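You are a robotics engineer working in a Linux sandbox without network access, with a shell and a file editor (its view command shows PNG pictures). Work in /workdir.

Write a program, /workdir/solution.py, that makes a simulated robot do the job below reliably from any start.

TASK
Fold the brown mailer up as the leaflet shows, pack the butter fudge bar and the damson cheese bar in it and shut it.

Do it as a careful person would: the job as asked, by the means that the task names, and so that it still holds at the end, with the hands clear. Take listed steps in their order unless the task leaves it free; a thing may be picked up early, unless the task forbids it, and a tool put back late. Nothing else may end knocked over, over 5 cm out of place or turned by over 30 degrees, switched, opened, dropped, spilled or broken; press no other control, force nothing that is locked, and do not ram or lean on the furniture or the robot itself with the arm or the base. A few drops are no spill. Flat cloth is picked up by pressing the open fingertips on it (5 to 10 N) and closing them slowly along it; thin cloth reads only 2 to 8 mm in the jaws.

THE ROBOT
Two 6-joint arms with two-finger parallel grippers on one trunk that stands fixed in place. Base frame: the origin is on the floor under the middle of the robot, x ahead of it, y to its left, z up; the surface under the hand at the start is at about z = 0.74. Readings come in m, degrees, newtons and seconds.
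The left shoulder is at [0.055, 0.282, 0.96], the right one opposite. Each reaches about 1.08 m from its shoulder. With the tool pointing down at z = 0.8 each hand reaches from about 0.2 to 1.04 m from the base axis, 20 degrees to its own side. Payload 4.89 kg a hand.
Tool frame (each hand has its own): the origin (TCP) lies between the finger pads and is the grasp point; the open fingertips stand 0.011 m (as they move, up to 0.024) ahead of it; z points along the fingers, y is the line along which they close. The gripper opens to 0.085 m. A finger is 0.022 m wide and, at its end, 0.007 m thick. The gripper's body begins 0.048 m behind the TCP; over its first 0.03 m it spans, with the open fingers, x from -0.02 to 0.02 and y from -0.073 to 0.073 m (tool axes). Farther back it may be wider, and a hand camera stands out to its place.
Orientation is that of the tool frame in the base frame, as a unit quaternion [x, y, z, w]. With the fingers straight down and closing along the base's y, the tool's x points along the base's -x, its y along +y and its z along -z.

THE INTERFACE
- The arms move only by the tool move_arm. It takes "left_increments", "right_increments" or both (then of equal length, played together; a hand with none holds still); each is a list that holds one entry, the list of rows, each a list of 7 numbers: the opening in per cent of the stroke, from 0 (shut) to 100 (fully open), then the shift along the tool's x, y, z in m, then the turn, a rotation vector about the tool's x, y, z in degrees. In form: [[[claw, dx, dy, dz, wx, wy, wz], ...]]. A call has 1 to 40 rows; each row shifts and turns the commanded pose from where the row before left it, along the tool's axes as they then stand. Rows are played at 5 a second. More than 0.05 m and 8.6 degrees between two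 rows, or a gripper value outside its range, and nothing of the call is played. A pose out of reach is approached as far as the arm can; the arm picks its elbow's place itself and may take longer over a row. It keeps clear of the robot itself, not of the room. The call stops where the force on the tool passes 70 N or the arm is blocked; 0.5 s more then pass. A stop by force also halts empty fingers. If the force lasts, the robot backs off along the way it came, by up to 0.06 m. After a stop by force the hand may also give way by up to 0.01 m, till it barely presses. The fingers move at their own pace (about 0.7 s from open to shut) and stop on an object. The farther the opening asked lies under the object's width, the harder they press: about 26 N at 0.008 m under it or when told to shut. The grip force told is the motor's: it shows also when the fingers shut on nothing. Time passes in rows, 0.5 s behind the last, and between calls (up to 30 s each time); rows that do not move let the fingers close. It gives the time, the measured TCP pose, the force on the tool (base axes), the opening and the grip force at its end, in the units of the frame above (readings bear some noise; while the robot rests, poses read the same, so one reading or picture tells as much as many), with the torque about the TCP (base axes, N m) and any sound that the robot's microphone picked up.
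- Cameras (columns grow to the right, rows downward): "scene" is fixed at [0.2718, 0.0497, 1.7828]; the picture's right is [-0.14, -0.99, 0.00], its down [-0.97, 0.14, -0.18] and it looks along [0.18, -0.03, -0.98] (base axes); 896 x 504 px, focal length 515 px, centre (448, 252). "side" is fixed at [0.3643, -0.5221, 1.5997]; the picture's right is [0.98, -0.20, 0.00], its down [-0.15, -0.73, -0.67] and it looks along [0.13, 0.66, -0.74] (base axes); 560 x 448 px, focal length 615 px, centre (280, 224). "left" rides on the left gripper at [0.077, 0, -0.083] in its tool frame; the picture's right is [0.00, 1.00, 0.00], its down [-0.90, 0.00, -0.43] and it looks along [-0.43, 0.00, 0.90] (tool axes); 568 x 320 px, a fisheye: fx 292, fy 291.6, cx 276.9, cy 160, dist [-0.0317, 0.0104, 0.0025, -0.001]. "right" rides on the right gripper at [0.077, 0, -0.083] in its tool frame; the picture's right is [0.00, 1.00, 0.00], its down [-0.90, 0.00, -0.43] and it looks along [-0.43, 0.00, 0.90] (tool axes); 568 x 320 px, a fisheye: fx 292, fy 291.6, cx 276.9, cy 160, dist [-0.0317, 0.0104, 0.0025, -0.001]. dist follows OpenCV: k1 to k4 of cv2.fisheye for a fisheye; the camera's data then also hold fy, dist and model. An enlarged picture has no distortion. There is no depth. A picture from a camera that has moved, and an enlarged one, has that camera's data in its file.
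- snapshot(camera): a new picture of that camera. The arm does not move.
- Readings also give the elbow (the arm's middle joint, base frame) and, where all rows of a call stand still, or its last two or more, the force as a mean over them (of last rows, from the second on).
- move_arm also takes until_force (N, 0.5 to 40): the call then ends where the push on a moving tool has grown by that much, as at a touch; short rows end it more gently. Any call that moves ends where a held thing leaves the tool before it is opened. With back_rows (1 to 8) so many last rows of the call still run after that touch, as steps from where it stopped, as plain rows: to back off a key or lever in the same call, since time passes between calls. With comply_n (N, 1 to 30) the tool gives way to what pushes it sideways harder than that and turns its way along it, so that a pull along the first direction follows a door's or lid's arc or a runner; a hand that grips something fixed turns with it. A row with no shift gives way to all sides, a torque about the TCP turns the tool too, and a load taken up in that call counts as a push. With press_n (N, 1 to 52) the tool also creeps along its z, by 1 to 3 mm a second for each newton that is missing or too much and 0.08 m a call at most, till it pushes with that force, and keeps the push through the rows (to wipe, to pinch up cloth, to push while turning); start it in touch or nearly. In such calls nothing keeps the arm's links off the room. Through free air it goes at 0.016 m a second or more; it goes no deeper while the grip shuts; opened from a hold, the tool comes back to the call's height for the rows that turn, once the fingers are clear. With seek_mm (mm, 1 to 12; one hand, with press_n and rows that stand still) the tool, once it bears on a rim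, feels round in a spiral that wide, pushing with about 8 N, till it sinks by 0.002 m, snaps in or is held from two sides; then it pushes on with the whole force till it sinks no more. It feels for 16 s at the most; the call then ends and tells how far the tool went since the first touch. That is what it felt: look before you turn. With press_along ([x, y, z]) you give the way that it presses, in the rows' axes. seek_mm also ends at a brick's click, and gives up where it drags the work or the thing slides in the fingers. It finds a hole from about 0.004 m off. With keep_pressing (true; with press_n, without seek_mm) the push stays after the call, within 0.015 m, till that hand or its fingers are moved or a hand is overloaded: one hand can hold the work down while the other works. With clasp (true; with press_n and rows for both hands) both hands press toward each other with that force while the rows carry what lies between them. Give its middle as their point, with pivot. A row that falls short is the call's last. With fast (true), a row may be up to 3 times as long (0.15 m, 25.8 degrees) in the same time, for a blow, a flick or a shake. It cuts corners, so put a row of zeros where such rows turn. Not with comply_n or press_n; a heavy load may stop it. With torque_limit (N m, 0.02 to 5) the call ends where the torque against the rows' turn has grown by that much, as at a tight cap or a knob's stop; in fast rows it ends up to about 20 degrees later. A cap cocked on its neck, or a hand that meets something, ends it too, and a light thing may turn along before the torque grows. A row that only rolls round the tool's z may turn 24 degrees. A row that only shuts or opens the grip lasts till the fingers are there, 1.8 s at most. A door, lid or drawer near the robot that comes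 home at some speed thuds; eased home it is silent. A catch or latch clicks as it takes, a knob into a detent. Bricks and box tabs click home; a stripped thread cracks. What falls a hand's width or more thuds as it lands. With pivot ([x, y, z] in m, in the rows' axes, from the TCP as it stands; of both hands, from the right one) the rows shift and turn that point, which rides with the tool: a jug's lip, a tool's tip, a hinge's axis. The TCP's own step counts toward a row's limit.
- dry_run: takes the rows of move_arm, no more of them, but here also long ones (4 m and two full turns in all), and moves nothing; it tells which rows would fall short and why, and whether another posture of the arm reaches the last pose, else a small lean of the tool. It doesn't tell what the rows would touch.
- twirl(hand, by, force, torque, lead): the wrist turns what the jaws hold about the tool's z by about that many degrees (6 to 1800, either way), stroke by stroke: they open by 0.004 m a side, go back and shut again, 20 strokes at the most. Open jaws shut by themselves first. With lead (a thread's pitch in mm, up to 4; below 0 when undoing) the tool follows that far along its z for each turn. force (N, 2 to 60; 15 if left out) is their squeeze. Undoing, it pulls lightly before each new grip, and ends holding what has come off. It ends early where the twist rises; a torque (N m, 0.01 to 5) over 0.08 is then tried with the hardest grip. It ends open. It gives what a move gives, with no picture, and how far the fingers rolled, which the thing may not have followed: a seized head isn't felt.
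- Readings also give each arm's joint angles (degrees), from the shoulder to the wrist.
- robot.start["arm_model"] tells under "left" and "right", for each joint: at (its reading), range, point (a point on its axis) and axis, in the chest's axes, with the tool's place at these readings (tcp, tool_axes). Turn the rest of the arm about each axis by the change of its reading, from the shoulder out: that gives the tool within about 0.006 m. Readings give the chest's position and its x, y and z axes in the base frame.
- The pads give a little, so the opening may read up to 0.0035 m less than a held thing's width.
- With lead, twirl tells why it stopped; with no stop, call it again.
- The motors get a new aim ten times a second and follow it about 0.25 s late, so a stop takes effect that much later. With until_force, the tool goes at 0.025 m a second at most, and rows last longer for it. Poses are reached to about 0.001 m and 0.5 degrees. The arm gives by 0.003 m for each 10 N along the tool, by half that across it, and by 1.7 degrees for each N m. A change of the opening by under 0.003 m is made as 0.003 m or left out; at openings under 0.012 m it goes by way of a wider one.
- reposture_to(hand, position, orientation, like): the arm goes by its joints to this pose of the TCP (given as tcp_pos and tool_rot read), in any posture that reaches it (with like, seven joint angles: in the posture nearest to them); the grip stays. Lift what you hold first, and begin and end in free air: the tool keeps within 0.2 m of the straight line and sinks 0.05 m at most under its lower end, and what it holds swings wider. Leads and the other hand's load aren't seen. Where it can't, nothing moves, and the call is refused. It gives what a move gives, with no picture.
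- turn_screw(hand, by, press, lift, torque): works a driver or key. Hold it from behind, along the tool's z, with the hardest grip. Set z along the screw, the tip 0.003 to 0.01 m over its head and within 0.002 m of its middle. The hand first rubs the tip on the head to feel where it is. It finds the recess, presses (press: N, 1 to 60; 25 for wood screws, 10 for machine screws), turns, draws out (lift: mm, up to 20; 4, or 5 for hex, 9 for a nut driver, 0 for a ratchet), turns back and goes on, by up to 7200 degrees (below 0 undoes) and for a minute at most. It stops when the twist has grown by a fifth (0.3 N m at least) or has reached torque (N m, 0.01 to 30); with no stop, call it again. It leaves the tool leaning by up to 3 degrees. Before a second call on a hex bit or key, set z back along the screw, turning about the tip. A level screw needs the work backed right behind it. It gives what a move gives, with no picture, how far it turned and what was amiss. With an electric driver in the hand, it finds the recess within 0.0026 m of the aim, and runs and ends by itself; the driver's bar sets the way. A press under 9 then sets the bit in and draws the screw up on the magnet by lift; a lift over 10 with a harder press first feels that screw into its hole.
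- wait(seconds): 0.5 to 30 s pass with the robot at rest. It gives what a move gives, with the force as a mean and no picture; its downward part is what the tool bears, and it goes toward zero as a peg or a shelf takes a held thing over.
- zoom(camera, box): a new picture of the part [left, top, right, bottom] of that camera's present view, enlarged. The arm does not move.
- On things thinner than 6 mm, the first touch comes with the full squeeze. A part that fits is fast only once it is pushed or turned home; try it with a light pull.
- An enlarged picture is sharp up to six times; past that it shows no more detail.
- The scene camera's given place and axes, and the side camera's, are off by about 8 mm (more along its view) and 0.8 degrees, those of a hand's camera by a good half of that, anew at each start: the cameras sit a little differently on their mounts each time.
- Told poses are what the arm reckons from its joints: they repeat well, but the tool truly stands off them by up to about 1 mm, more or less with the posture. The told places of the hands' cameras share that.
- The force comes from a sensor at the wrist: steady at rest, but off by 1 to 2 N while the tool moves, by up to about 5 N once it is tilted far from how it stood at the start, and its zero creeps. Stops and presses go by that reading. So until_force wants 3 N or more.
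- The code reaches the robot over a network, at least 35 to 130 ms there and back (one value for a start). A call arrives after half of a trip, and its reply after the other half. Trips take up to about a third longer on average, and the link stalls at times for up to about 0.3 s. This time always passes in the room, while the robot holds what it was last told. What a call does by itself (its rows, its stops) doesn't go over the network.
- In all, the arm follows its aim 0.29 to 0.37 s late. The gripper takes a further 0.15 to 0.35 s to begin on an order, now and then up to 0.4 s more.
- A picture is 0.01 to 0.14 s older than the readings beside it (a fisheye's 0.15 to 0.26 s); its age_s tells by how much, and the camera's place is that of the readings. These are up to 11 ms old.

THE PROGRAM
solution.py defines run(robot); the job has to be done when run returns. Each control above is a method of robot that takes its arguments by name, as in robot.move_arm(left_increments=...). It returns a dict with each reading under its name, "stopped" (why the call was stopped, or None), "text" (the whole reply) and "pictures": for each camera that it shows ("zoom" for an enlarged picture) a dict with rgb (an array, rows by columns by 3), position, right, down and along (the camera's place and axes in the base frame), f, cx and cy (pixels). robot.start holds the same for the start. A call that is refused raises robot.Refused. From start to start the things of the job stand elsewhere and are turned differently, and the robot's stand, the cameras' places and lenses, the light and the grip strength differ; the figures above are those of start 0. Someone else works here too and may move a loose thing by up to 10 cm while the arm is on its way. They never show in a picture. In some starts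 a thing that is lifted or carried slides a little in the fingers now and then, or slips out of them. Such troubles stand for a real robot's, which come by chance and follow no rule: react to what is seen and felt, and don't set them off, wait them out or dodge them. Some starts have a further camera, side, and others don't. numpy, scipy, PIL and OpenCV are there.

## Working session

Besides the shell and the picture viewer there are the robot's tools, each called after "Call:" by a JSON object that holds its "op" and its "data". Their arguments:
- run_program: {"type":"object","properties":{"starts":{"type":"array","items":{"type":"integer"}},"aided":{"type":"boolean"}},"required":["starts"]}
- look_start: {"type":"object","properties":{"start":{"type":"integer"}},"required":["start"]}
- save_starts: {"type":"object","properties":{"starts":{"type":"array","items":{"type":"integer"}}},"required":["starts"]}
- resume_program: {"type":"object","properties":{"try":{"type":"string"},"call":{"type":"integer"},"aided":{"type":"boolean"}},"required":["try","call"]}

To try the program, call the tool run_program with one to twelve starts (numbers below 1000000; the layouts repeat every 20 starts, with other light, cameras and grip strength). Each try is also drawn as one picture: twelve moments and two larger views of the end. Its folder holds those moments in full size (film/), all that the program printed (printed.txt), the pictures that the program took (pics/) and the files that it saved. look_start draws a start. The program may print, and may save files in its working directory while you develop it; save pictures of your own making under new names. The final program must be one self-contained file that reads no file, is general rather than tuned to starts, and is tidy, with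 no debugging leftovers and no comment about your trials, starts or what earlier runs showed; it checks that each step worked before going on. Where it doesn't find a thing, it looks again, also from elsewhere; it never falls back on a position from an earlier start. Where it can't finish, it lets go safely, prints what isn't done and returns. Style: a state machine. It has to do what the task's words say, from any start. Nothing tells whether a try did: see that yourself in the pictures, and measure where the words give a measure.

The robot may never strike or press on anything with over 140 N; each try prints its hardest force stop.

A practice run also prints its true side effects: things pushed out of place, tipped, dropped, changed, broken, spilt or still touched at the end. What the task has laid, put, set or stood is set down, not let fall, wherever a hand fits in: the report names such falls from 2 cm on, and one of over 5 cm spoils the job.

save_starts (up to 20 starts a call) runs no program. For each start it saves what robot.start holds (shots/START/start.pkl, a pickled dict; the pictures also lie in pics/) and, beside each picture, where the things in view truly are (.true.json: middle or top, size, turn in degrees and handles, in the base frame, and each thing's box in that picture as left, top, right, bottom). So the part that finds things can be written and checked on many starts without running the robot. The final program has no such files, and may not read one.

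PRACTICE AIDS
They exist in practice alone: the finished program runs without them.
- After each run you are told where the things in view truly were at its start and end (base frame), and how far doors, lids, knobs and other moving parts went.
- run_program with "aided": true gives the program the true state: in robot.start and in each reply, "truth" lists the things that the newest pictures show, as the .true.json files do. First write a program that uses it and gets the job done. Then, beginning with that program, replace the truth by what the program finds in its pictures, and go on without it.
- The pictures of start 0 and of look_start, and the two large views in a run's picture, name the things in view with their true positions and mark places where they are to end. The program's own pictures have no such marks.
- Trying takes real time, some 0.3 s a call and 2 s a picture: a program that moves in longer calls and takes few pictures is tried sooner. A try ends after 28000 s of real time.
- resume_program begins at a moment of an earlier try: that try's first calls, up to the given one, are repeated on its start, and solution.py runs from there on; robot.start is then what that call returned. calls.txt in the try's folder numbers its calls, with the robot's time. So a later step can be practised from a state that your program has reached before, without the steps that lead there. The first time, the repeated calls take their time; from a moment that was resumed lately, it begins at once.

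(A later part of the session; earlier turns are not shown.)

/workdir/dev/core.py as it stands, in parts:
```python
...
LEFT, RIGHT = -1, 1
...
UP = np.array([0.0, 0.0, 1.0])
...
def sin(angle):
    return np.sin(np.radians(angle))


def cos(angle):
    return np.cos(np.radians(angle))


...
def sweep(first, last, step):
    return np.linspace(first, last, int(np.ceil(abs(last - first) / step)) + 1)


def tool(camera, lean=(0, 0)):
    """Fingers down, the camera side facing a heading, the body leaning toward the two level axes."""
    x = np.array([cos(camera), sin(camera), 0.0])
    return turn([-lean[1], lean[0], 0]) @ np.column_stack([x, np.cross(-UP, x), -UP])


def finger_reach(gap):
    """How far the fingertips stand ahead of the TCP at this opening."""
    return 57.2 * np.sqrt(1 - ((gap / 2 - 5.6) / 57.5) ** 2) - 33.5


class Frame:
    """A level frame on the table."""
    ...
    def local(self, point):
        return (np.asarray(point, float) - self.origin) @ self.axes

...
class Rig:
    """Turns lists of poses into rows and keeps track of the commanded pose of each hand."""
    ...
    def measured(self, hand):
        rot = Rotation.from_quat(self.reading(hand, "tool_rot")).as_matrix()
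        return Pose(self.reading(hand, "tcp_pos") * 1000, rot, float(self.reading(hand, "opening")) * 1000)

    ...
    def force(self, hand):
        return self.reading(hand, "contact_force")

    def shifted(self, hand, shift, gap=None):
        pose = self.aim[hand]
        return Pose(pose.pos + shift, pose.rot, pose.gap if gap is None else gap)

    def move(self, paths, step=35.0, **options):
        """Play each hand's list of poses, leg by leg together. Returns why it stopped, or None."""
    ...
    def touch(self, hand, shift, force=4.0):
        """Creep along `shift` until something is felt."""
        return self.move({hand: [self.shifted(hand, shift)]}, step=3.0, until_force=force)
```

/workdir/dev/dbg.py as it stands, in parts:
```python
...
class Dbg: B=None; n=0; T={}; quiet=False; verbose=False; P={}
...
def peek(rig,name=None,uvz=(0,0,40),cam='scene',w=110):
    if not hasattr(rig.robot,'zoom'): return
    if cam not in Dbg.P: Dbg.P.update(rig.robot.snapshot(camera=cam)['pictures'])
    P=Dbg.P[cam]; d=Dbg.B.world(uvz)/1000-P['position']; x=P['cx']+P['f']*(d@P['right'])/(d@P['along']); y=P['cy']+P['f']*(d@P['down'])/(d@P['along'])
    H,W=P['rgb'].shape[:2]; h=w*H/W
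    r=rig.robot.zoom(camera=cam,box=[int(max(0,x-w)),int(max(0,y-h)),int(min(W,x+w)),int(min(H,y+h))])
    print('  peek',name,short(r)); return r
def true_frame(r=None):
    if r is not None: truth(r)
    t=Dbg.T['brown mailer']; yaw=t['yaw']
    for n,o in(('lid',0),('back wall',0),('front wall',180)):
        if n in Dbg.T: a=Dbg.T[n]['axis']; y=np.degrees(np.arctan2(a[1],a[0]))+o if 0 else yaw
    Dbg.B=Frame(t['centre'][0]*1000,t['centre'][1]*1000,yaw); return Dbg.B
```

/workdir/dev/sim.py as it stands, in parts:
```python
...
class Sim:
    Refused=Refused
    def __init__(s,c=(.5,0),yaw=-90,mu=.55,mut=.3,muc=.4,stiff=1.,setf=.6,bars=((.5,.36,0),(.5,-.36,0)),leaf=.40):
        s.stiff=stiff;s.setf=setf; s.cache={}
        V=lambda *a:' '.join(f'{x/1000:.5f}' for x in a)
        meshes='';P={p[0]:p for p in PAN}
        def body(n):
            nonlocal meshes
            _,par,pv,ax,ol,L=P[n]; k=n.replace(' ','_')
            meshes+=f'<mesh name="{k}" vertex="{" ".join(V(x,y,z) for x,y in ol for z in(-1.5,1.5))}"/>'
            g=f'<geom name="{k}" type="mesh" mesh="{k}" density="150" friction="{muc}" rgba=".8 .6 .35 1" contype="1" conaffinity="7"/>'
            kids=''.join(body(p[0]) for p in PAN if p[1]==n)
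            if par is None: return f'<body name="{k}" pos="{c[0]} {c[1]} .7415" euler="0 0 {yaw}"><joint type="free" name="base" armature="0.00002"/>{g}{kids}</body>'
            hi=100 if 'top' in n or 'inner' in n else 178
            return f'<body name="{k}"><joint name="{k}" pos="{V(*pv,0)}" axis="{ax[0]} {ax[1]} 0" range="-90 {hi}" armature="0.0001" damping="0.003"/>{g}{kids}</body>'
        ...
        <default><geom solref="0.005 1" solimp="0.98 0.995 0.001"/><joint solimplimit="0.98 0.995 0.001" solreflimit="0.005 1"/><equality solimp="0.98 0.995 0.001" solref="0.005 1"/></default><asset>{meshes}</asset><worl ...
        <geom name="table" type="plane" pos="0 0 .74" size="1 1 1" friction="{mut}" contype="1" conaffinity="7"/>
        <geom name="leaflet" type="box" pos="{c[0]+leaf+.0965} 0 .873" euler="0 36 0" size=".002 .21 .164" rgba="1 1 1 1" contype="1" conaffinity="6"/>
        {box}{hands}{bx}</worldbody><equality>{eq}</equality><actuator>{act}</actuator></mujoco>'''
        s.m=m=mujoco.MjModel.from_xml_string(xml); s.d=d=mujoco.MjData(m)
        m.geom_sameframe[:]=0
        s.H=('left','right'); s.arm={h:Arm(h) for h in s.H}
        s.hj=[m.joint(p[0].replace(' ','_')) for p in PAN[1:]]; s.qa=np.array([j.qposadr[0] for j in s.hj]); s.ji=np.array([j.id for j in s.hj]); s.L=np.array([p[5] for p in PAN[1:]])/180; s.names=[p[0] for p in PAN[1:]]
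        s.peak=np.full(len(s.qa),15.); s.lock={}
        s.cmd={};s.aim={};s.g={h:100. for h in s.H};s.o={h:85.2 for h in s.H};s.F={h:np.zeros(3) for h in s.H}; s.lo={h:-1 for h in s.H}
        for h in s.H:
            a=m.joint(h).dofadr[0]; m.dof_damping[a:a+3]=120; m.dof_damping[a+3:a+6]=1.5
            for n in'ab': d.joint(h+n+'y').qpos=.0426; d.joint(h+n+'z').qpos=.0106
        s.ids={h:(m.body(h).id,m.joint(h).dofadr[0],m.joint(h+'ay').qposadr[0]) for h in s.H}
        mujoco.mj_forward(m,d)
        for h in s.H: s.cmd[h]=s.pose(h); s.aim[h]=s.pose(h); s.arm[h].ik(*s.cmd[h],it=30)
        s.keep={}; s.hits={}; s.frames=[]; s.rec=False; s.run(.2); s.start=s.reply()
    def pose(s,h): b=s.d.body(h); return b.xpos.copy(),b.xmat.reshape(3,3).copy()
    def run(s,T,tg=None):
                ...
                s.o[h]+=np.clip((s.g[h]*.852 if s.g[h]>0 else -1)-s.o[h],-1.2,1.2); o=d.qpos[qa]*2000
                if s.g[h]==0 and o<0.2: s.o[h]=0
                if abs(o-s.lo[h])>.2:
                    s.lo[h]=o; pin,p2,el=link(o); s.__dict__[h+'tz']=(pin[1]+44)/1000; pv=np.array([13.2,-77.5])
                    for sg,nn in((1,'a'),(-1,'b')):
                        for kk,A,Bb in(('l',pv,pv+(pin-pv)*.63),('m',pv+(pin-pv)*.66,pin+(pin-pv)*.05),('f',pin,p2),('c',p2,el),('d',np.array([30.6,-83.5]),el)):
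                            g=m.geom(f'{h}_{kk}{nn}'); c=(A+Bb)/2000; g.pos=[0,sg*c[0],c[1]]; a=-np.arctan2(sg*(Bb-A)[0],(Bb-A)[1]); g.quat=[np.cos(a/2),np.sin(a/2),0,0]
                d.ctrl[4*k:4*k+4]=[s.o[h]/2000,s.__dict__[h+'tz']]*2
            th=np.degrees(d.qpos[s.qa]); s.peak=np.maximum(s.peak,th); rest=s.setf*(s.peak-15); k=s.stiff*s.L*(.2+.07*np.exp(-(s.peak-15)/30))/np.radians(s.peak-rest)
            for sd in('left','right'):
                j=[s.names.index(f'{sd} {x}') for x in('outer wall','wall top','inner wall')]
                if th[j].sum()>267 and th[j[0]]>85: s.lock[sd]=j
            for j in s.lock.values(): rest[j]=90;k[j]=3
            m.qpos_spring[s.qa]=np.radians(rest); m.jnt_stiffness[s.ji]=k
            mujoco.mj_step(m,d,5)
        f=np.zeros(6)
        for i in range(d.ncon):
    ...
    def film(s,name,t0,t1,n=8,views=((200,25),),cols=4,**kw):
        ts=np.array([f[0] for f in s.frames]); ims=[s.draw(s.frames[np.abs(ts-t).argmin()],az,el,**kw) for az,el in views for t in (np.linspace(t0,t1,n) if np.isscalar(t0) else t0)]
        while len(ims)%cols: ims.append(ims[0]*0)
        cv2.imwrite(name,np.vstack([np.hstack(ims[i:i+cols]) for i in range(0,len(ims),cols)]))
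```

```bash
cd /workdir
python3 - <<'EOF'
s=open('/workdir/dev/sim.py').read()
s=s.replace("s.peak=np.maximum(s.peak,th); rest=s.setf*(s.peak-15); k=s.stiff*s.L*(.2+.07*np.exp(-(s.peak-15)/30))/np.radians(s.peak-rest)",
"s.peak=np.maximum(s.peak,np.abs(th)); y=s.peak-s.setf*(s.peak-15); rest=s.rest=np.clip(s.rest,th-y,th+y); k=s.stiff*s.L*(.11+.16*np.exp(-(s.peak-15)/60))/np.radians(y); rest=rest.copy()")
s=s.replace("s.lock={}","s.lock={}; s.rest=np.zeros(len(s.qa))").replace("setf=.6,","setf=.62,").replace("hi=100 if 'top' in n or 'inner' in n else 178","hi=178")
open('/workdir/dev/sim.py','w').write(s)
EOF
cat > dev/fold.py <<'EOF'

FRONT, BACK = -1, 1
FINGER = np.array([(x * a, y * b, z) for x, y, z in ((11, 6.5, 0), (7.5, 13, -6)) for a in (1, -1) for b in (1, -1)])
def quiet(f):
    def g(*a,**k):
        q=Dbg.quiet; Dbg.quiet=True; r=f(*a,**k); Dbg.quiet=q; return r
    return g
def outward(side, lean=0, lean_v=0): return tool(90-90*side,(side*lean,lean_v))
def against(box, point, normal, rot):
    normal=np.asarray(normal,float)
    return box.pose(np.add(point,normal*np.max(-FINGER@rot.T@normal)),rot)
@quiet
def press(rig, hand, box, spot, rot, gap, force=42, above=90):
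    rig.move({hand:[box.pose((*spot,above),rot,gap),box.pose((*spot,18),rot,gap)]})
    rig.touch(hand,-UP*22,5)
    rig.move({hand:[rig.aim[hand]]*8},press_n=force,press_along=(-rig.aim[hand].rot[2]).tolist(),keep_pressing=True)
@quiet
def let_go(rig,hand,up=55):
    rig.move({hand:[rig.shifted(hand,UP*up)]})
class Flap:
    """A panel that turns about a level hinge; `out` points from the hinge to its flat free end."""
    def __init__(s,box,out,hinge,along):
        s.box=box; s.out=np.array([*out,0.]); s.hinge=hinge; s.along=np.array([along*abs(out[1]),along*abs(out[0]),0.])
        s.camera=0 if out[1] else -90
    def point(s,r,a): return s.along+s.out*(s.hinge+r*cos(a))+UP*(1.5+r*sin(a))
    def rot(s,lean): return tool(s.camera,s.out[:2]*lean)
    def pad(s,r,a,lean=6,gap=60,dz=0):
        rot=s.rot(lean); return s.box.pose(s.point(r,a)+UP*dz,rot,gap,(0,np.sign(rot[:,1]@s.out)*gap/2,0))
    def where(s,pose,gap=60):
        y=pose.rot[:,1]*np.sign(pose.rot[:,1]@s.box.axes@s.out); p=s.box.local(pose.pos+y*gap/2+pose.rot[:,2]*finger_reach(gap))
        return p@s.out,p[2]
    def face(s,r,a,lean=0):
        n=s.out*sin(a)-UP*cos(a); return against(s.box,s.point(r,a)+1.5*n,n,s.rot(lean))
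@quiet
def engage(rig,hand,f,length,push):
    V=f.box.axes@f.out
    rig.move({hand:[f.pad(length+7,0,dz=30),f.pad(length+7,0,dz=6)]})
    rig.touch(hand,-UP*12,3)
    rig.move({hand:[rig.shifted(hand,-V*(6+push/3)+UP*.2)]*3},step=4)
    for _ in range(6):
        miss=push-rig.force(hand)@V
        if abs(miss)<max(.7,push/7): break
        rig.move({hand:[rig.shifted(hand,-V*(miss/2.2 if miss<push-1.2 else max(2,miss/2.2)))]*3})
    f.hinge=f.where(rig.measured(hand))[0]-length
    r,z=f.where(rig.aim[hand]); return r-f.hinge,z-1.5
def pry(rig,hand,f,length,push,top,shrink):
    r,dz=engage(rig,hand,f,length,push)
    step=np.degrees(6/length)
    rig.move({hand:[f.pad(r-shrink(a),a,dz=dz) for a in sweep(0,top,step)[1:]]})
    rig.move({hand:[f.pad(length+2,top*.85),f.pad(length+10,top*.6),f.pad(length+14,top*.3)]})
def overbend(rig,hand,f,peak,arm=47):
    at=lambda a:f.face(arm/-cos(a),a)
    rig.move({hand:[at(a) for a in sweep(137,peak,4)]+[at(peak)]*2})
    miss=rig.measured(hand).pos[2]-at(peak).pos[2]
    rig.move({hand:[rig.shifted(hand,-UP*np.clip(miss,0,6))]*3})
def front(rig,B,peak):
    f=Flap(B,(0,-1),59,25); H=outward(LEFT,20)
    rig.move({LEFT:[B.pose((-30,70,110),H,85)],RIGHT:[f.pad(80,0,dz=100)]})
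    press(rig,LEFT,B,(-30,70),H,85,48)
    pry(rig,RIGHT,f,67,10,62,lambda a:0)
    rig.move({RIGHT:[f.pad(84,5,0,0)]+[B.pose(f.point(66,a)+f.out*13-UP*min(18,66*sin(a)-6),f.rot(0)) for a in sweep(20,90,10)]+[f.face(np.interp(a,[90,135],[48,58]),a) for a in sweep(98,130,8)]})
    overbend(rig,RIGHT,f,peak)
    rig.move({RIGHT:[f.face(55,a) for a in sweep(140,60,10)]+[B.pose((40,-115,100),f.rot(0))]})
def back(rig,B,peak):
    f=Flap(B,(0,1),59,20); H=outward(LEFT,25)
    let_go(rig,LEFT,80)
    rig.move({RIGHT:[B.pose((170,-60,120),f.rot(0)),B.pose((170,200,120),f.rot(0)),f.pad(251,0,dz=90)],LEFT:[B.pose((-25,5,110),H)]})
    press(rig,LEFT,B,(-25,5),H,0)
    pry(rig,RIGHT,f,244,3.5,42,lambda a:a/7)
    f.hinge=59
    rig.move({RIGHT:[f.pad(256,1,15),f.pad(242,1,15)]+[f.pad(np.interp(a,[1,30,60],[242,236,222]),a,15) for a in sweep(4,66,4)]})
    rig.move({RIGHT:[f.pad(228,a,15) for a in sweep(60,20,8)]})
    let_go(rig,LEFT,90)
    press(rig,LEFT,B,(-190,0),H,85)
    rig.move({RIGHT:[f.pad(236,15,15,0)]+[f.face(220,a,15) for a in sweep(25,95,6)]})
    rig.move({RIGHT:[f.face(r,a,15) for r,a in zip(np.linspace(220,140,8),np.linspace(100,135,8))]+[f.face(r,a,l) for r,a,l in((110,136,10),(85,135,5),(62,135,0))]})
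    overbend(rig,RIGHT,f,peak)
    rig.move({RIGHT:[f.face(r,a,l) for r,a,l in((60,135,0),(90,125,10),(140,115,15),(190,105,15),(220,95,15),(225,80,15),(235,68,15))]+[B.pose((60,150,280),f.rot(0)),B.pose((220,100,260),f.rot(0))]})
    let_go(rig,LEFT,100)
def ear(rig,B,side,end,peak):
    def at(a,r=44):
        lean=(side*np.interp(a,[60,150],[45,0]) if end==BACK else side*np.interp(a,[60,130],[20,0]), -np.interp(a,[30,120],[0,24]) if end==BACK else 0)
        d=np.array([side*cos(a),-end*sin(a),0]); n=np.array([side*sin(a),end*cos(a),0])
        return against(B,np.array([side*90,end*59,18])+d*r+n*1.5,n,tool(-90,lean))
    a0=-62
    up=lambda p,d:p._replace(pos=p.pos-p.rot[:,2]*d)
    rig.move({side:[up(at(a0),110),at(a0)]})
    rig.move({side:[at(a) for a in sweep(a0,peak,10)]+[at(peak)]*2})
    rig.move({side:[at(a) for a in sweep(peak,70,12)]+[up(at(70),110)]})
def ears(rig,B,side,peak):
    H=outward(-side,20)
    rig.move({side:[B.pose((side*200,-80,160),tool(-90))],-side:[B.pose((-side*150,-10,150),H)]})
    press(rig,-side,B,(-side*45,-5),H,0)
    ear(rig,B,side,FRONT,peak); ear(rig,B,side,BACK,peak)
    peek(rig,'ears')
def wall(rig,B,side):
    f=Flap(B,(side,0),93.2,0)
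    rig.move({side:[f.pad(146,0,dz=110)]})
    pry(rig,side,f,139.3,4.5,45,lambda a:a/4)
    f.hinge=93.2
    rig.move({side:[f.pad(152,2,25),f.pad(132,2,25)]+[f.pad(np.interp(a,[2,30,60],[132,124,112]),a,25) for a in sweep(6,90,6)]})
EOF
cat > dev/e6.py <<'EOF'
def run(robot):
    rig=Rig(robot); B=Dbg.B=Frame(483,-24,-85); Dbg.P=robot.start['pictures']
    front(rig,B,152); back(rig,B,152)
    B=true_frame(peek(rig) or rig.reply)
    ears(rig,B,RIGHT,165); let_go(rig,LEFT,110)
    ears(rig,B,LEFT,165)
    wall(rig,B,LEFT)
EOF
cat > l.sh <<'EOF'
#!/bin/sh
# l.sh files [python kwargs] [film args]
cd /workdir; python3 -c "
import sys; sys.path.insert(0,'dev'); import loc
S=loc.go('$1',(.483,-.024),-85,bars=((.5,.42,0),(.5,-.45,0)),**dict($2))
a=[$3]
if a: S.film('pics/f.png',a[0],min(a[1],S.d.time),8,at=(.483+(a[5] if len(a)>5 else 0),-.024+(a[6] if len(a)>6 else 0),.82),span=a[4],views=((a[2],a[3]),))
" | cut -c1-200
EOF
chmod +x l.sh; time ./l.sh fold.py,e6.py stiff=1.2
```

```text
3s l(-30,70,110) o85 r(25,-109,105) o60 |  @0,-0,1 y0 
18s [lF49] r(25,-62,62) e0,-3,3 F0.4,-7.7,6.8 o60 | FW60 @0,1,1 y0 
20s [lF49] r(25,-105,31) o60 | FW28 @0,0,1 y0 
23s [lF49] r(25,-29,50) F-0.0,-2.9,0.6 | FW128 @0,1,1 y0 front_wall|right_backb=5
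25s [lF49] r(25,-14,36) e0,-1,5 F0.0,-1.8,12.8 | FW147 LFE-10 RFE-10 @0,1,1 y0 
26s [lF49] r(25,-14,32) e0,-1,7 F0.0,-1.6,17.1 | FW150 LFE-13 RFE-13 @0,1,1 y0 
29s [lF49] r(40,-115,100) | FW83 @0,1,1 y0 front_wall|right_backb=14
35s l(-25,5,110) r(20,280,95) o60 | FW83 @0,1,1 y0 
53s [lF43] r(20,205,162) o60 | FW83 L4 @0,0,1 y0 
54s [lF43] r(20,281,61) o60 | FW83 L4 @0,0,1 y0 
59s [lF43] r(20,120,212) o60 | FW83 L18 @0,-0,1 y0 
61s [lF43] r(20,244,87) o60 | FW83 L18 @-0,-0,1 y0 
73s [lF43] r(20,52,222) | FW83 L18 @-0,-0,2 y0 
76s [lF43] r(20,20,50) | FW83 L18 @-0,-0,2 y0 
78s [lF43] r(20,14,31) | FW83 L18 @-0,-0,2 y0 
79s [lF43] r(20,14,31) | FW83 L18 @-0,-0,2 y0 
84s [lF43] r(220,100,260) | FW83 L18 @-0,-0,2 y0 Traceback (most recent call last):
  File "<string>", line 3, in <module>
    S=loc.go('fold.py,e6.py',(.483,-.024),-85,bars=((.5,.42,0),(.5,-.45,0)),**dict(stiff=1.2))
  File "/workdir/dev/loc.py", line 7, in go
    ns={}; exec(src,ns); ns['run'](S); return S
                         ~~~~~~~~~^^^
  File "<string>", line 286, in run
  File "<string>", line 180, in true_frame
KeyError: 'axis'

real	0m9.425s
user	0m9.135s
sys	0m0.187s
```

```bash
cd /workdir && python3 - <<'EOF'
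s=open('dev/fold.py').read()
a=s.index("    f=Flap(B,(0,1),59,20)"); b=s.index("    let_go(rig,LEFT,90)\n")
s=s[:a]+'''    f=Flap(B,(0,1),59,20); t=Flap(B,(0,1),241,25); H=outward(LEFT,20)
    let_go(rig,LEFT,40)
    rig.move({RIGHT:[B.pose((170,-60,120),f.rot(0)),B.pose((170,200,120),f.rot(0)),f.pad(251,0,dz=90)]})
    press(rig,LEFT,B,(-30,180),H,85,above=45)
    pry(rig,RIGHT,t,62,9,58,lambda a:0)
    let_go(rig,LEFT,40); H=outward(LEFT,25)
    press(rig,LEFT,B,(-25,5),H,0,above=55)
    rig.move({RIGHT:[f.pad(252,8,22,0),f.pad(250,.8,22,0),f.pad(232,.8,22,0)]+[f.pad(np.interp(a,[1,35,60],[232,227,212]),a,22,0) for a in sweep(3,66,3.5)]})
    rig.move({RIGHT:[f.pad(220,a,20,0) for a in sweep(60,20,8)]})
'''+s[b:]
s=s.replace("[f.pad(236,15,15,0)]+[f.face(220,a,15)","[f.face(215,a,15)").replace("np.linspace(220,140,8)","np.linspace(210,140,8)")
open('dev/fold.py','w').write(s)
s=open('dev/dbg.py').read()
a=s.index("    for n,o in(('lid',0)"); b=s.index("    Dbg.B=Frame(t[")
s=s[:a]+s[b:]
open('dev/dbg.py','w').write(s)
EOF
./l.sh fold.py,e6.py stiff=1.2 | tail -n +8
```

```text
34s r(20,280,95) o60 | FW83 @0,1,1 y0 
49s [lF43] r(25,245,56) e0,3,2 F0.8,7.3,5.1 o60 | FW83 TF56 @-1,-0,2 y-0 
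50s [lF43] r(25,284,27) o60 | FW83 TF25 @-1,-0,2 y-0 
64s [lF43] r(20,146,196) F0.2,2.0,2.0 | BW52 FW83 L11 TF46 @-1,-1,1 y-0 !limit right j2=5 right_backa|tuck_flap=5
66s [lF43] r(20,266,77) | BW23 FW83 TF27 @-1,-1,1 y-0 right_backa|tuck_flap=2
77s [lF43] r(20,52,217) | BW81 FW83 L7 TF33 @-2,-9,2 y-1 right_backa|tuck_flap=1
80s [lF43] r(20,20,50) F0.1,1.9,1.0 | BW129 FW83 TF25 @-2,-9,2 y-1 lid|right_backa=3
82s [lF43] r(20,15,34) e0,1,4 F0.1,2.0,9.2 | BW143 FW83 LBE-6 RBE-6 TF25 @-2,-9,1 y-1 lid|right_backa=3 back_wall|right_backa=3
83s [lF43] r(20,15,32) e0,1,5 F0.1,2.3,12.4 | BW145 FW83 LBE-8 RBE-8 TF25 @-2,-9,1 y-1 
88s [lF43] r(220,100,260) | BW78 FW83 TF25 @-2,-10,2 y-1 lid|right_backa=3 right_backa|tuck_flap=0
92s l(-150,-10,150) r(200,-80,160) | BW78 FW83 TF25 @-0,0,1 y-0 
101s [lF44] r(95,-106,18) | BW78 FW83 TF25 @1,-1,1 y-0 
107s [lF43] r(51,-34,18) | BW78 FW79 RFE158 TF25 @1,-2,1 y-1 front_wall|left_cb=1 right_backa|right_front_ear=3 right_fa|right_front_ear=7 right_front_ear|right_ma=1
110s [lF43] r(151,-22,123) | BW78 FW84 RFE89 TF25 @1,-2,1 y-1 right_front_ear|right_ma=1 right_backa|right_front_ear=1 right_fa|right_front_ear=0
112s [lF42] r(96,106,18) | BW78 FW84 RFE89 TF25 @1,-3,1 y-2 
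118s [lF43] r(51,35,18) | BW73 FW84 RBE166 RFE89 TF25 @2,-4,1 y-3 left_ca|lid=1 right_back_ear|right_backa=3
121s [lF43] r(185,3,100) | BW79 FW84 RBE93 RFE89 TF25 @2,-4,1 y-3 
126s l(-200,-80,160) r(150,-10,150) | BW79 FW84 RBE93 RFE89 TF25 @2,-4,1 y-3 
135s l(-95,-106,18) [rF43] | BW79 FW84 RBE93 RFE89 TF25 @2,-4,1 y-3 
141s l(-51,-34,18) [rF43] | BW79 FW77 LFE159 RBE93 RFE89 TF25 @2,-4,1 y-3 left_backb|left_front_ear=2 left_fb|left_front_ear=3
144s l(-151,-22,123) [rF43] | BW79 FW84 LFE89 RBE93 RFE89 TF25 @2,-4,1 y-3 left_front_ear|left_mb=4 left_backb|left_front_ear=1 left_fb|left_front_ear=6 left_cb|left_front_ear=1
146s l(-96,106,18) [rF43] | BW79 FW84 LFE89 RBE93 RFE89 TF25 @2,-4,1 y-3 
152s l(-51,35,18) [rF43] | BW71 FW84 LBE158 LFE89 RBE93 RFE89 TF25 @2,-4,1 y-3 lid|right_cb=1 left_back_ear|left_backb=1 left_fb|left_front_ear=1 left_front_ear|left_mb=0
155s l(-185,3,100) [rF43] | BW79 FW84 LBE88 LFE89 RBE93 RFE89 TF25 @2,-4,1 y-3 left_fa|left_front_ear=4 left_ca|left_front_ear=4 left_back_ear|left_backb=1 left_front_ear|left_la=4
157s l(-209,0,115) o60 [rF43] | BW79 FW84 LBE88 LFE89 RBE93 RFE89 TF25 @2,-4,1 y-3 
167s l(-150,-0,93) o60 [rF43] | BW79 FW84 LBE88 LFE89 LWT7 RBE93 RFE89 TF25 @2,-4,1 y-3 
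169s l(-210,-0,40) o60 [rF43] | BW79 FW84 LBE88 LFE89 LWT7 RBE93 RFE89 TF25 @2,-4,1 y-3 
173s l(-67,-0,127) F-1.4,-0.3,1.8 o60 [rF42] | BW79 FW84 LBE88 LFE89 LIW9 LOW57 LWT57 RBE93 RFE89 TF25 @3,-4,1 y-3 
```

```bash
cd /workdir && python3 - <<'EOF'
s=open('dev/fold.py').read()
a=s.index("def wall(rig")
s=s[:a]+'''def wall(rig,B,side):
    f=Flap(B,(side,0),93.2,0); t=Flap(B,(side,0),163,0)
    rig.move({side:[f.pad(146,0,dz=110)]})
    pry(rig,side,t,69.5,9,56,lambda a:0)
    rig.move({side:[f.pad(146,10,25,0),f.pad(146,1.5,25,0),f.pad(124,1.5,25,0)]+[f.pad(np.interp(a,[2,35,65],[124,120,108]),a,25,0) for a in sweep(5,65,5)]})
    rig.move({side:[f.face(r,a,20) for r,a in((100,72),(85,80),(70,86),(55,89))]})
def roll(rig,B,side):
    D=tool(-90)
    def b(u,z,gap): return B.pose((side*u,-6,z),D,gap,(0,side*gap/2,0))
    rig.move({side:[b(112,70,0),b(135,85,0),b(150,100,62),b(120,108,62),b(95,112,62),b(75,110,62)]})
    rig.move({side:[b(90-46*cos(a),70+46*sin(a),62) for a in sweep(60,0,10)]})
    rig.move({side:[b(u,z,g) for u,z,g in((44,60,60),(46,50,54),(50,42,46),(55,35,41),(61,29,35),(67,25,29))]})
    for u,g in((74,22),(79,17),(82,14),(84,0)):
        rig.move({side:[b(min(u,84) if g else 90,24,g)]*3})
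    peek(rig,'pinch')
    rig.move({side:[B.pose((side*90,-6,24),D,30)]*3+[B.pose((side*90,-6,110),D,30)]})
'''
open('dev/fold.py','w').write(s)
EOF
echo "    roll(rig,B,LEFT)" >> dev/e6.py;  ./l.sh fold.py,e6.py stiff=1.2 "168,188,180,8,.42,0,.09"| tail -n +33 | sed 's/RBE93 RFE89 TF25//'
```

```text
165s l(-171,-1,61) e-3,-0,2 F-7.7,-1.2,6.5 o60 [rF43] | BW79 FW84 LBE88 LFE89 LIW12 LWT42  @3,-4,1 y-3 
166s l(-211,-0,29) o60 [rF43] | BW79 FW84 LBE88 LFE89 LWT17  @3,-4,1 y-3 
170s l(-140,-0,100) F-2.1,-0.2,0.7 [rF42] | BW79 FW84 LBE88 LFE89 LIW10 LOW34 LWT58  @6,-4,1 y-3 left_backb|left_inner_wall=31
172s l(-106,-0,57) F-1.0,-0.6,1.2 [rF42] | BW79 FW84 LBE88 LFE89 LIW7 LOW16 LWT122  @6,-4,1 y-3 
174s l(-106,-6,110) o62 [rF43] | BW79 FW84 LBE88 LFE89 LOW11 LWT66  @6,-4,1 y-3 
176s l(-75,-6,70) o62 [rF43] | BW79 FW84 LBE88 LFE89 LOW11 LWT66  @5,-4,1 y-3 
178s l(-81,-6,25) o29 [rF43] | BW79 FW84 LBE88 LFE89 LOW11 LWT66  @5,-4,1 y-3 
179s l(-85,-6,24) o22 [rF43] | BW79 FW84 LBE88 LFE89 LOW11 LWT66  @5,-4,1 y-3 
180s l(-88,-6,24) o17 [rF43] | BW79 FW84 LBE88 LFE89 LOW11 LWT66  @5,-4,1 y-3 
182s l(-89,-6,24) o14 [rF43] | BW79 FW84 LBE88 LFE89 LOW11 LWT66  @5,-4,1 y-3 
183s l(-88,-6,24) F3.7,0.3,0.3 o3 [rF43] | BW79 FW84 LBE88 LFE87 LOW11 LWT66  @5,-4,1 y-3 
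185s l(-90,-6,110) o30 [rF43] | BW79 FW84 LBE88 LFE89 LOW11 LWT66  @5,-4,1 y-3 
```

View /workdir/pics/f.png

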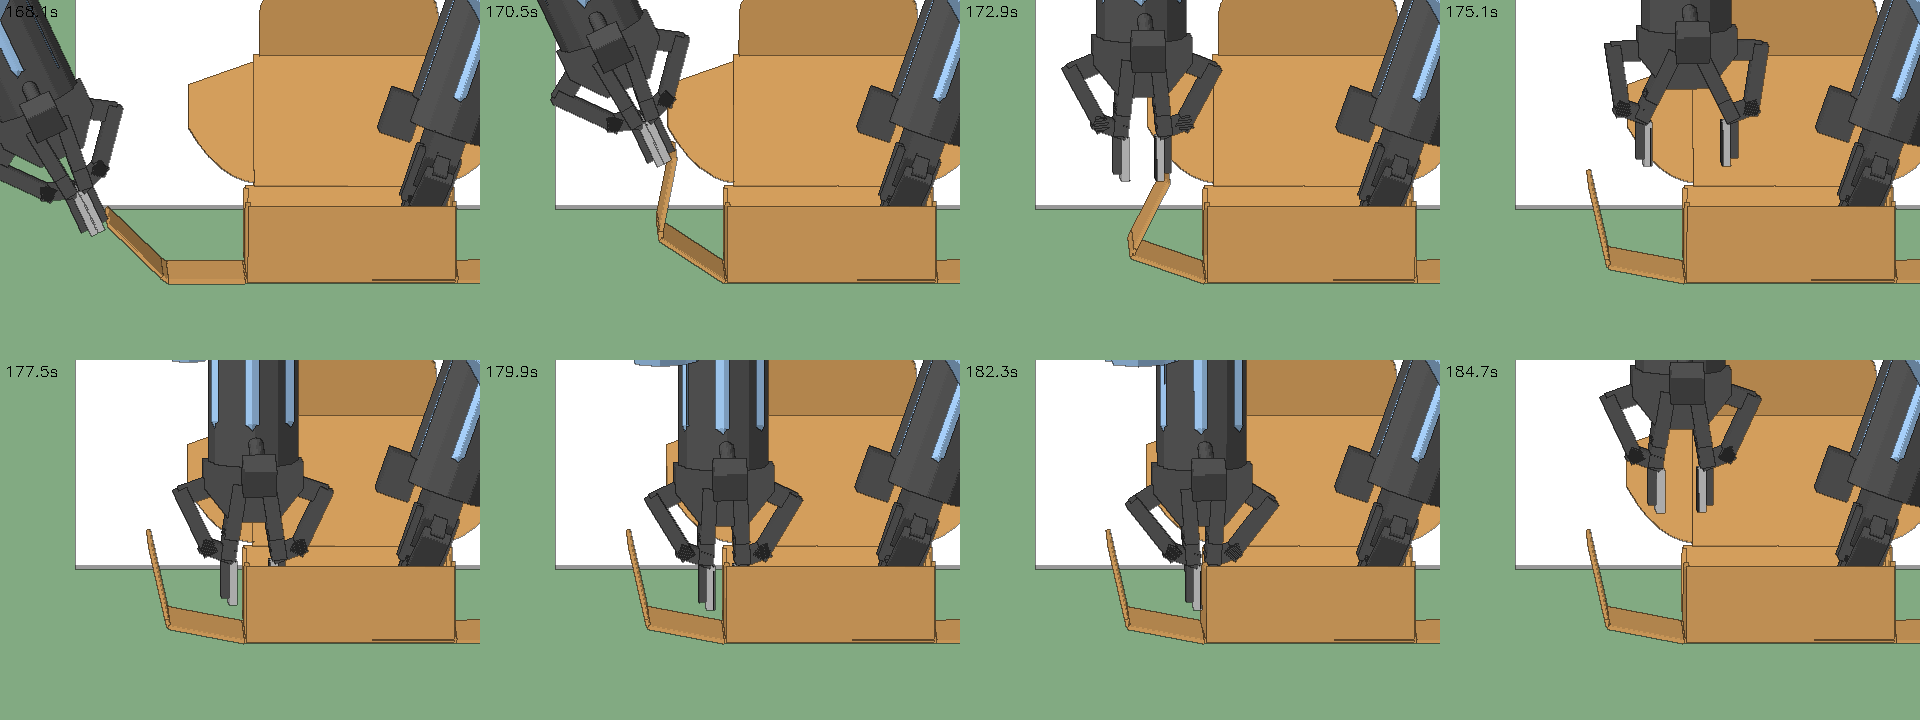

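```bash
cd /workdir && python3 - <<'EOF'
s=open('dev/fold.py').read()
s=s.replace("def overbend(",'''def pinched(f,t,depth,a,b,gap=0):
    """Tool on the end flap, which stands at b, while the panels before it stand at a."""
    p=f.point(t.hinge-f.hinge,a)+depth*(f.out*cos(b)+UP*sin(b))
    return f.box.pose(p,f.rot(90-b),gap)
def take(rig,hand,t,length,b=62,deep=24):
    def at(a,back=0,gap=60):
        lean=np.interp(a,[20,b],[8,90-b]); p=t.point(length,a)+t.out*(1.5*sin(a)+back)-deep*(t.out*sin(lean)+UP*cos(lean)); p[2]=max(p[2],2.2)
        return t.box.pose(p,t.rot(lean),gap,(0,np.sign(t.rot(0)[:,1]@t.out)*gap/2,0))
    rig.move({hand:[at(20,12)]+[at(a) for a in sweep(20,b,7)]+[at(b,0,g) for g in(45,30,15,3)]+[pinched(t,t,length-deep,0,b)]*4})
    return length-deep
def overbend(''')
a=s.index("    let_go(rig,LEFT,40); H=outward(LEFT,25)"); b=s.index("    rig.move({RIGHT:[f.face(r,a,15) for r,a in zip")
s=s[:a]+'''    d=take(rig,RIGHT,t,62)
    let_go(rig,LEFT,70); H=outward(LEFT,25)
    press(rig,LEFT,B,(-190,0),H,85,above=70)
    for a0,a1 in((0,20),(20,50),(50,90),(90,125)):
        rig.move({RIGHT:[pinched(f,t,d,a,np.interp(a,[30,90],[62,90])) for a in sweep(a0,a1,4)[1:]]})
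    rig.move({RIGHT:[pinched(f,t,d,a,90) for a in sweep(125,75,6)]+[pinched(f,t,d,75,90,45)]*3+[pinched(f,t,d+45,75,90,45)]})
    rig.move({RIGHT:[f.pad(280,60,15,0),f.pad(245,52,15,0)]+[f.face(205,a,15) for a in sweep(58,95,6)]})
'''+s[b:]
s=s.replace("np.linspace(210,140,8)","np.linspace(205,140,8)")
a=s.index("    rig.move({side:[f.pad(146,10,25,0)"); b=s.index("def roll")
s=s[:a]+'''    d=take(rig,side,t,69.5)
    for a0,a1 in((0,20),(20,50),(50,90)):
        rig.move({side:[pinched(f,t,d,a,np.interp(a,[20,90],[62,105])) for a in sweep(a0,a1,6)[1:]]})
    rig.move({side:[pinched(f,t,d,a,np.interp(a,[55,90],[88,105])) for a in sweep(90,55,8)]+[pinched(f,t,d,55,88,50)]*3+[pinched(f,t,d+45,55,88,50)]})
'''+s[b:]
s=s.replace("b(112,70,0),b(135,85,0),b(150,100,62),b(120,108,62)","b(175,145,62),b(172,95,62),b(140,100,62),b(120,108,62)")
open('dev/fold.py','w').write(s)
EOF
./l.sh fold.py,e6.py stiff=1.2 "182,202,180,8,.42,0,.09"| tail -n +9 | sed 's/RBE9. RFE8. TF[0-9]*//' | grep -v "[LR][FB]E1[56]"
```

```text
49s [lF43] r(25,245,56) e0,3,2 F0.8,7.3,5.1 o60 | FW83 TF56 @-1,-0,2 y-0 
50s [lF43] r(25,284,27) o60 | FW83 TF25 @-1,-0,2 y-0 
54s [lF43] r(25,259,35) o3 | FW83 TF62 @-1,-0,2 y-0 
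64s [lF43] r(21,249,97) F2.1,3.5,-0.2 o3 | BW12 FW83 L10 TF40 @-1,1,4 y0 t1 
66s [lF43] r(21,189,177) F1.9,3.8,1.7 o3 | BW44 FW83 L8 TF20 @-1,-0,3 y-0 t1 
69s [lF43] r(21,59,222) F2.8,2.0,5.0 o3 | BW87 FW83 L4 @-1,-1,3 y-0 t1 
71s [lF43] r(21,-46,189) e1,-1,0 F3.2,-1.3,5.0 o3 | BW124 FW83 L2 TF-35 @-1,-1,2 y-0 t1 
75s [lF43] r(20,105,259) o45 | BW62 FW83 @-1,-1,2 y-0 
78s [lF43] r(20,52,205) | BW93 FW83 L3 TF3 @-1,-1,2 y-0 right_ca|tuck_flap=3 right_fa|tuck_flap=0 right_backa|tuck_flap=1
81s [lF43] r(20,20,49) F0.1,1.6,1.4 | BW134 FW83 @-1,-1,1 y-0 right_backa|tuck_flap=1 lid|right_backa=2
83s [lF43] r(20,15,35) e0,1,4 F0.0,1.9,14.5 | BW147 FW83 LBE-11 RBE-11 @-1,-1,1 y-0 lid|right_backa=3
84s [lF43] r(20,15,32) e0,1,6 F0.1,1.7,18.7 | BW149 FW83 LBE-14 RBE-14 @-1,-1,1 y-0 
89s [lF43] r(220,99,259) | BW81 FW83 @-1,-2,2 y-0 lid|right_backa=3 right_backa|tuck_flap=0
93s l(-150,-10,150) r(200,-80,158) e0,-1,-2 | BW82 FW83 @-0,0,1 y-0 
102s [lF43] r(95,-106,18) | BW82 FW83 @1,-1,1 y-0 
111s [lF43] r(151,-22,123) | BW82 FW84 RFE89 @1,-2,1 y-1 right_backa|right_front_ear=2 right_front_ear|right_ma=2 right_fa|right_front_ear=8
114s [lF43] r(96,106,18) | BW81 FW84 RFE89 @1,-3,1 y-2 
123s [lF43] r(185,3,100) | BW82 FW84 RBE94 RFE89 @2,-4,1 y-3 
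127s l(-200,-80,160) r(150,-10,150) | BW82 FW84 RBE94 RFE89 @2,-4,1 y-3 
136s l(-95,-106,18) [rF43] | BW82 FW84 RBE94 RFE89 @2,-4,1 y-3 
145s l(-151,-22,123) [rF43] | BW82 FW84 LFE89 RBE94 RFE89 @2,-4,1 y-3 left_front_ear|left_mb=4 left_backb|left_front_ear=1 left_fb|left_front_ear=3 left_cb|left_front_ear=1
147s l(-96,106,18) [rF43] | BW82 FW84 LFE89 RBE94 RFE89 @2,-4,1 y-3 
156s l(-185,3,100) [rF43] | BW82 FW84 LBE89 LFE89 RBE94 RFE89 @2,-4,1 y-3 left_fa|left_front_ear=4 left_ca|left_front_ear=4 left_back_ear|left_backb=1 left_front_ear|left_la=4
158s l(-209,0,115) o60 [rF43] | BW82 FW84 LBE89 LFE89 RBE94 RFE89 @2,-4,1 y-3 
166s l(-171,-1,61) e-3,-0,2 F-7.6,-1.2,6.3 o60 [rF43] | BW82 FW84 LBE89 LFE89 LIW12 LWT42 RBE94 RFE89 @3,-4,1 y-3 
167s l(-211,-0,29) o60 [rF43] | BW82 FW84 LBE89 LFE89 LWT17 RBE94 RFE89 @3,-4,1 y-3 
171s l(-177,-0,41) e4,-0,-0 F9.9,-0.7,-0.5 o3 [rF43] | BW82 FW84 LBE89 LFE89 LIW14 LOW7 LWT40 RBE94 RFE89 @2,-4,1 y-3 
173s l(-173,-0,62) e4,-0,-3 F11.6,-1.0,-7.0 o3 [rF43] | BW82 FW84 LBE89 LFE89 LIW8 LOW23 LWT29 RBE94 RFE89 @1,-4,1 y-3 
174s l(-142,-1,94) e2,-1,-4 F4.7,-2.8,-8.7 o3 [rF43] | BW82 FW84 LBE89 LFE89 LIW5 LOW50 LWT24 RBE94 RFE89 @1,-4,2 y-3 
176s l(-82,-2,109) e-1,-2,-4 F-2.4,-5.1,-8.5 o2 [rF42] | BW82 FW84 LBE90 LFE90 LOW89 LWT16 RBE94 RFE89 @1,-2,2 y-3 
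179s l(-135,-0,147) o50 [rF43] | BW82 FW84 LBE89 LFE89 LOW45 LWT17 RBE94 RFE89 @1,-3,1 y-3 
181s l(-106,-6,110) o62 [rF42] | BW82 FW84 LBE89 LFE89 LIW2 LOW59 LWT22 RBE94 RFE89 @1,-3,1 y-3 
183s l(-76,-6,71) F-1.4,0.5,1.3 o62 [rF43] | BW82 FW84 LBE89 LFE89 LOW79 LWT20 RBE94 RFE89 @1,-3,1 y-3 left_inner_wall|left_la=0
   TEXT 
185s l(-80,-6,66) F-2.3,0.2,2.4 o35 [rF43] STOP force | BW82 FW84 LBE89 LFE89 LIW-2 LOW87 LWT12 RBE94 RFE89 @2,-3,1 y-3 left_inner_wall|left_la=9 left_inner_wall|left_palm=39
   TEXT 
186s l(-84,-6,64) F-1.8,-0.0,2.7 o22 [rF42] STOP force | BW82 FW84 LBE90 LFE90 LOW89 LWT16 RBE94 RFE89 @2,-3,1 y-3 left_inner_wall|left_palm=32 left_inner_wall|left_lb=2
   TEXT 
187s l(-88,-6,64) F-2.0,-0.0,2.7 o17 [rF42] STOP force | BW82 FW84 LBE89 LFE89 LOW88 LWT15 RBE94 RFE89 @2,-3,1 y-3 left_inner_wall|left_lb=6 left_inner_wall|left_palm=26
   TEXT 
188s l(-91,-6,65) F-2.0,0.1,2.5 o14 [rF43] STOP force | BW82 FW84 LBE89 LFE89 LOW86 LWT15 RBE94 RFE89 @2,-3,1 y-3 left_inner_wall|left_lb=4 left_inner_wall|left_palm=33
   TEXT 
189s l(-92,-6,65) F-2.8,-0.0,2.1 o3 [rF43] STOP force | BW82 FW84 LBE90 LFE90 LOW89 LWT2 RBE94 RFE89 @2,-3,1 y-3 left_inner_wall|left_palm=28
   TEXT 
190s l(-103,-5,60) F-1.5,0.0,4.6 o30 [rF43] STOP force | BW82 FW84 LBE89 LFE89 LIW6 LOW69 LWT30 RBE94 RFE89 @2,-3,1 y-3 left_inner_wall|left_palm=43
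```

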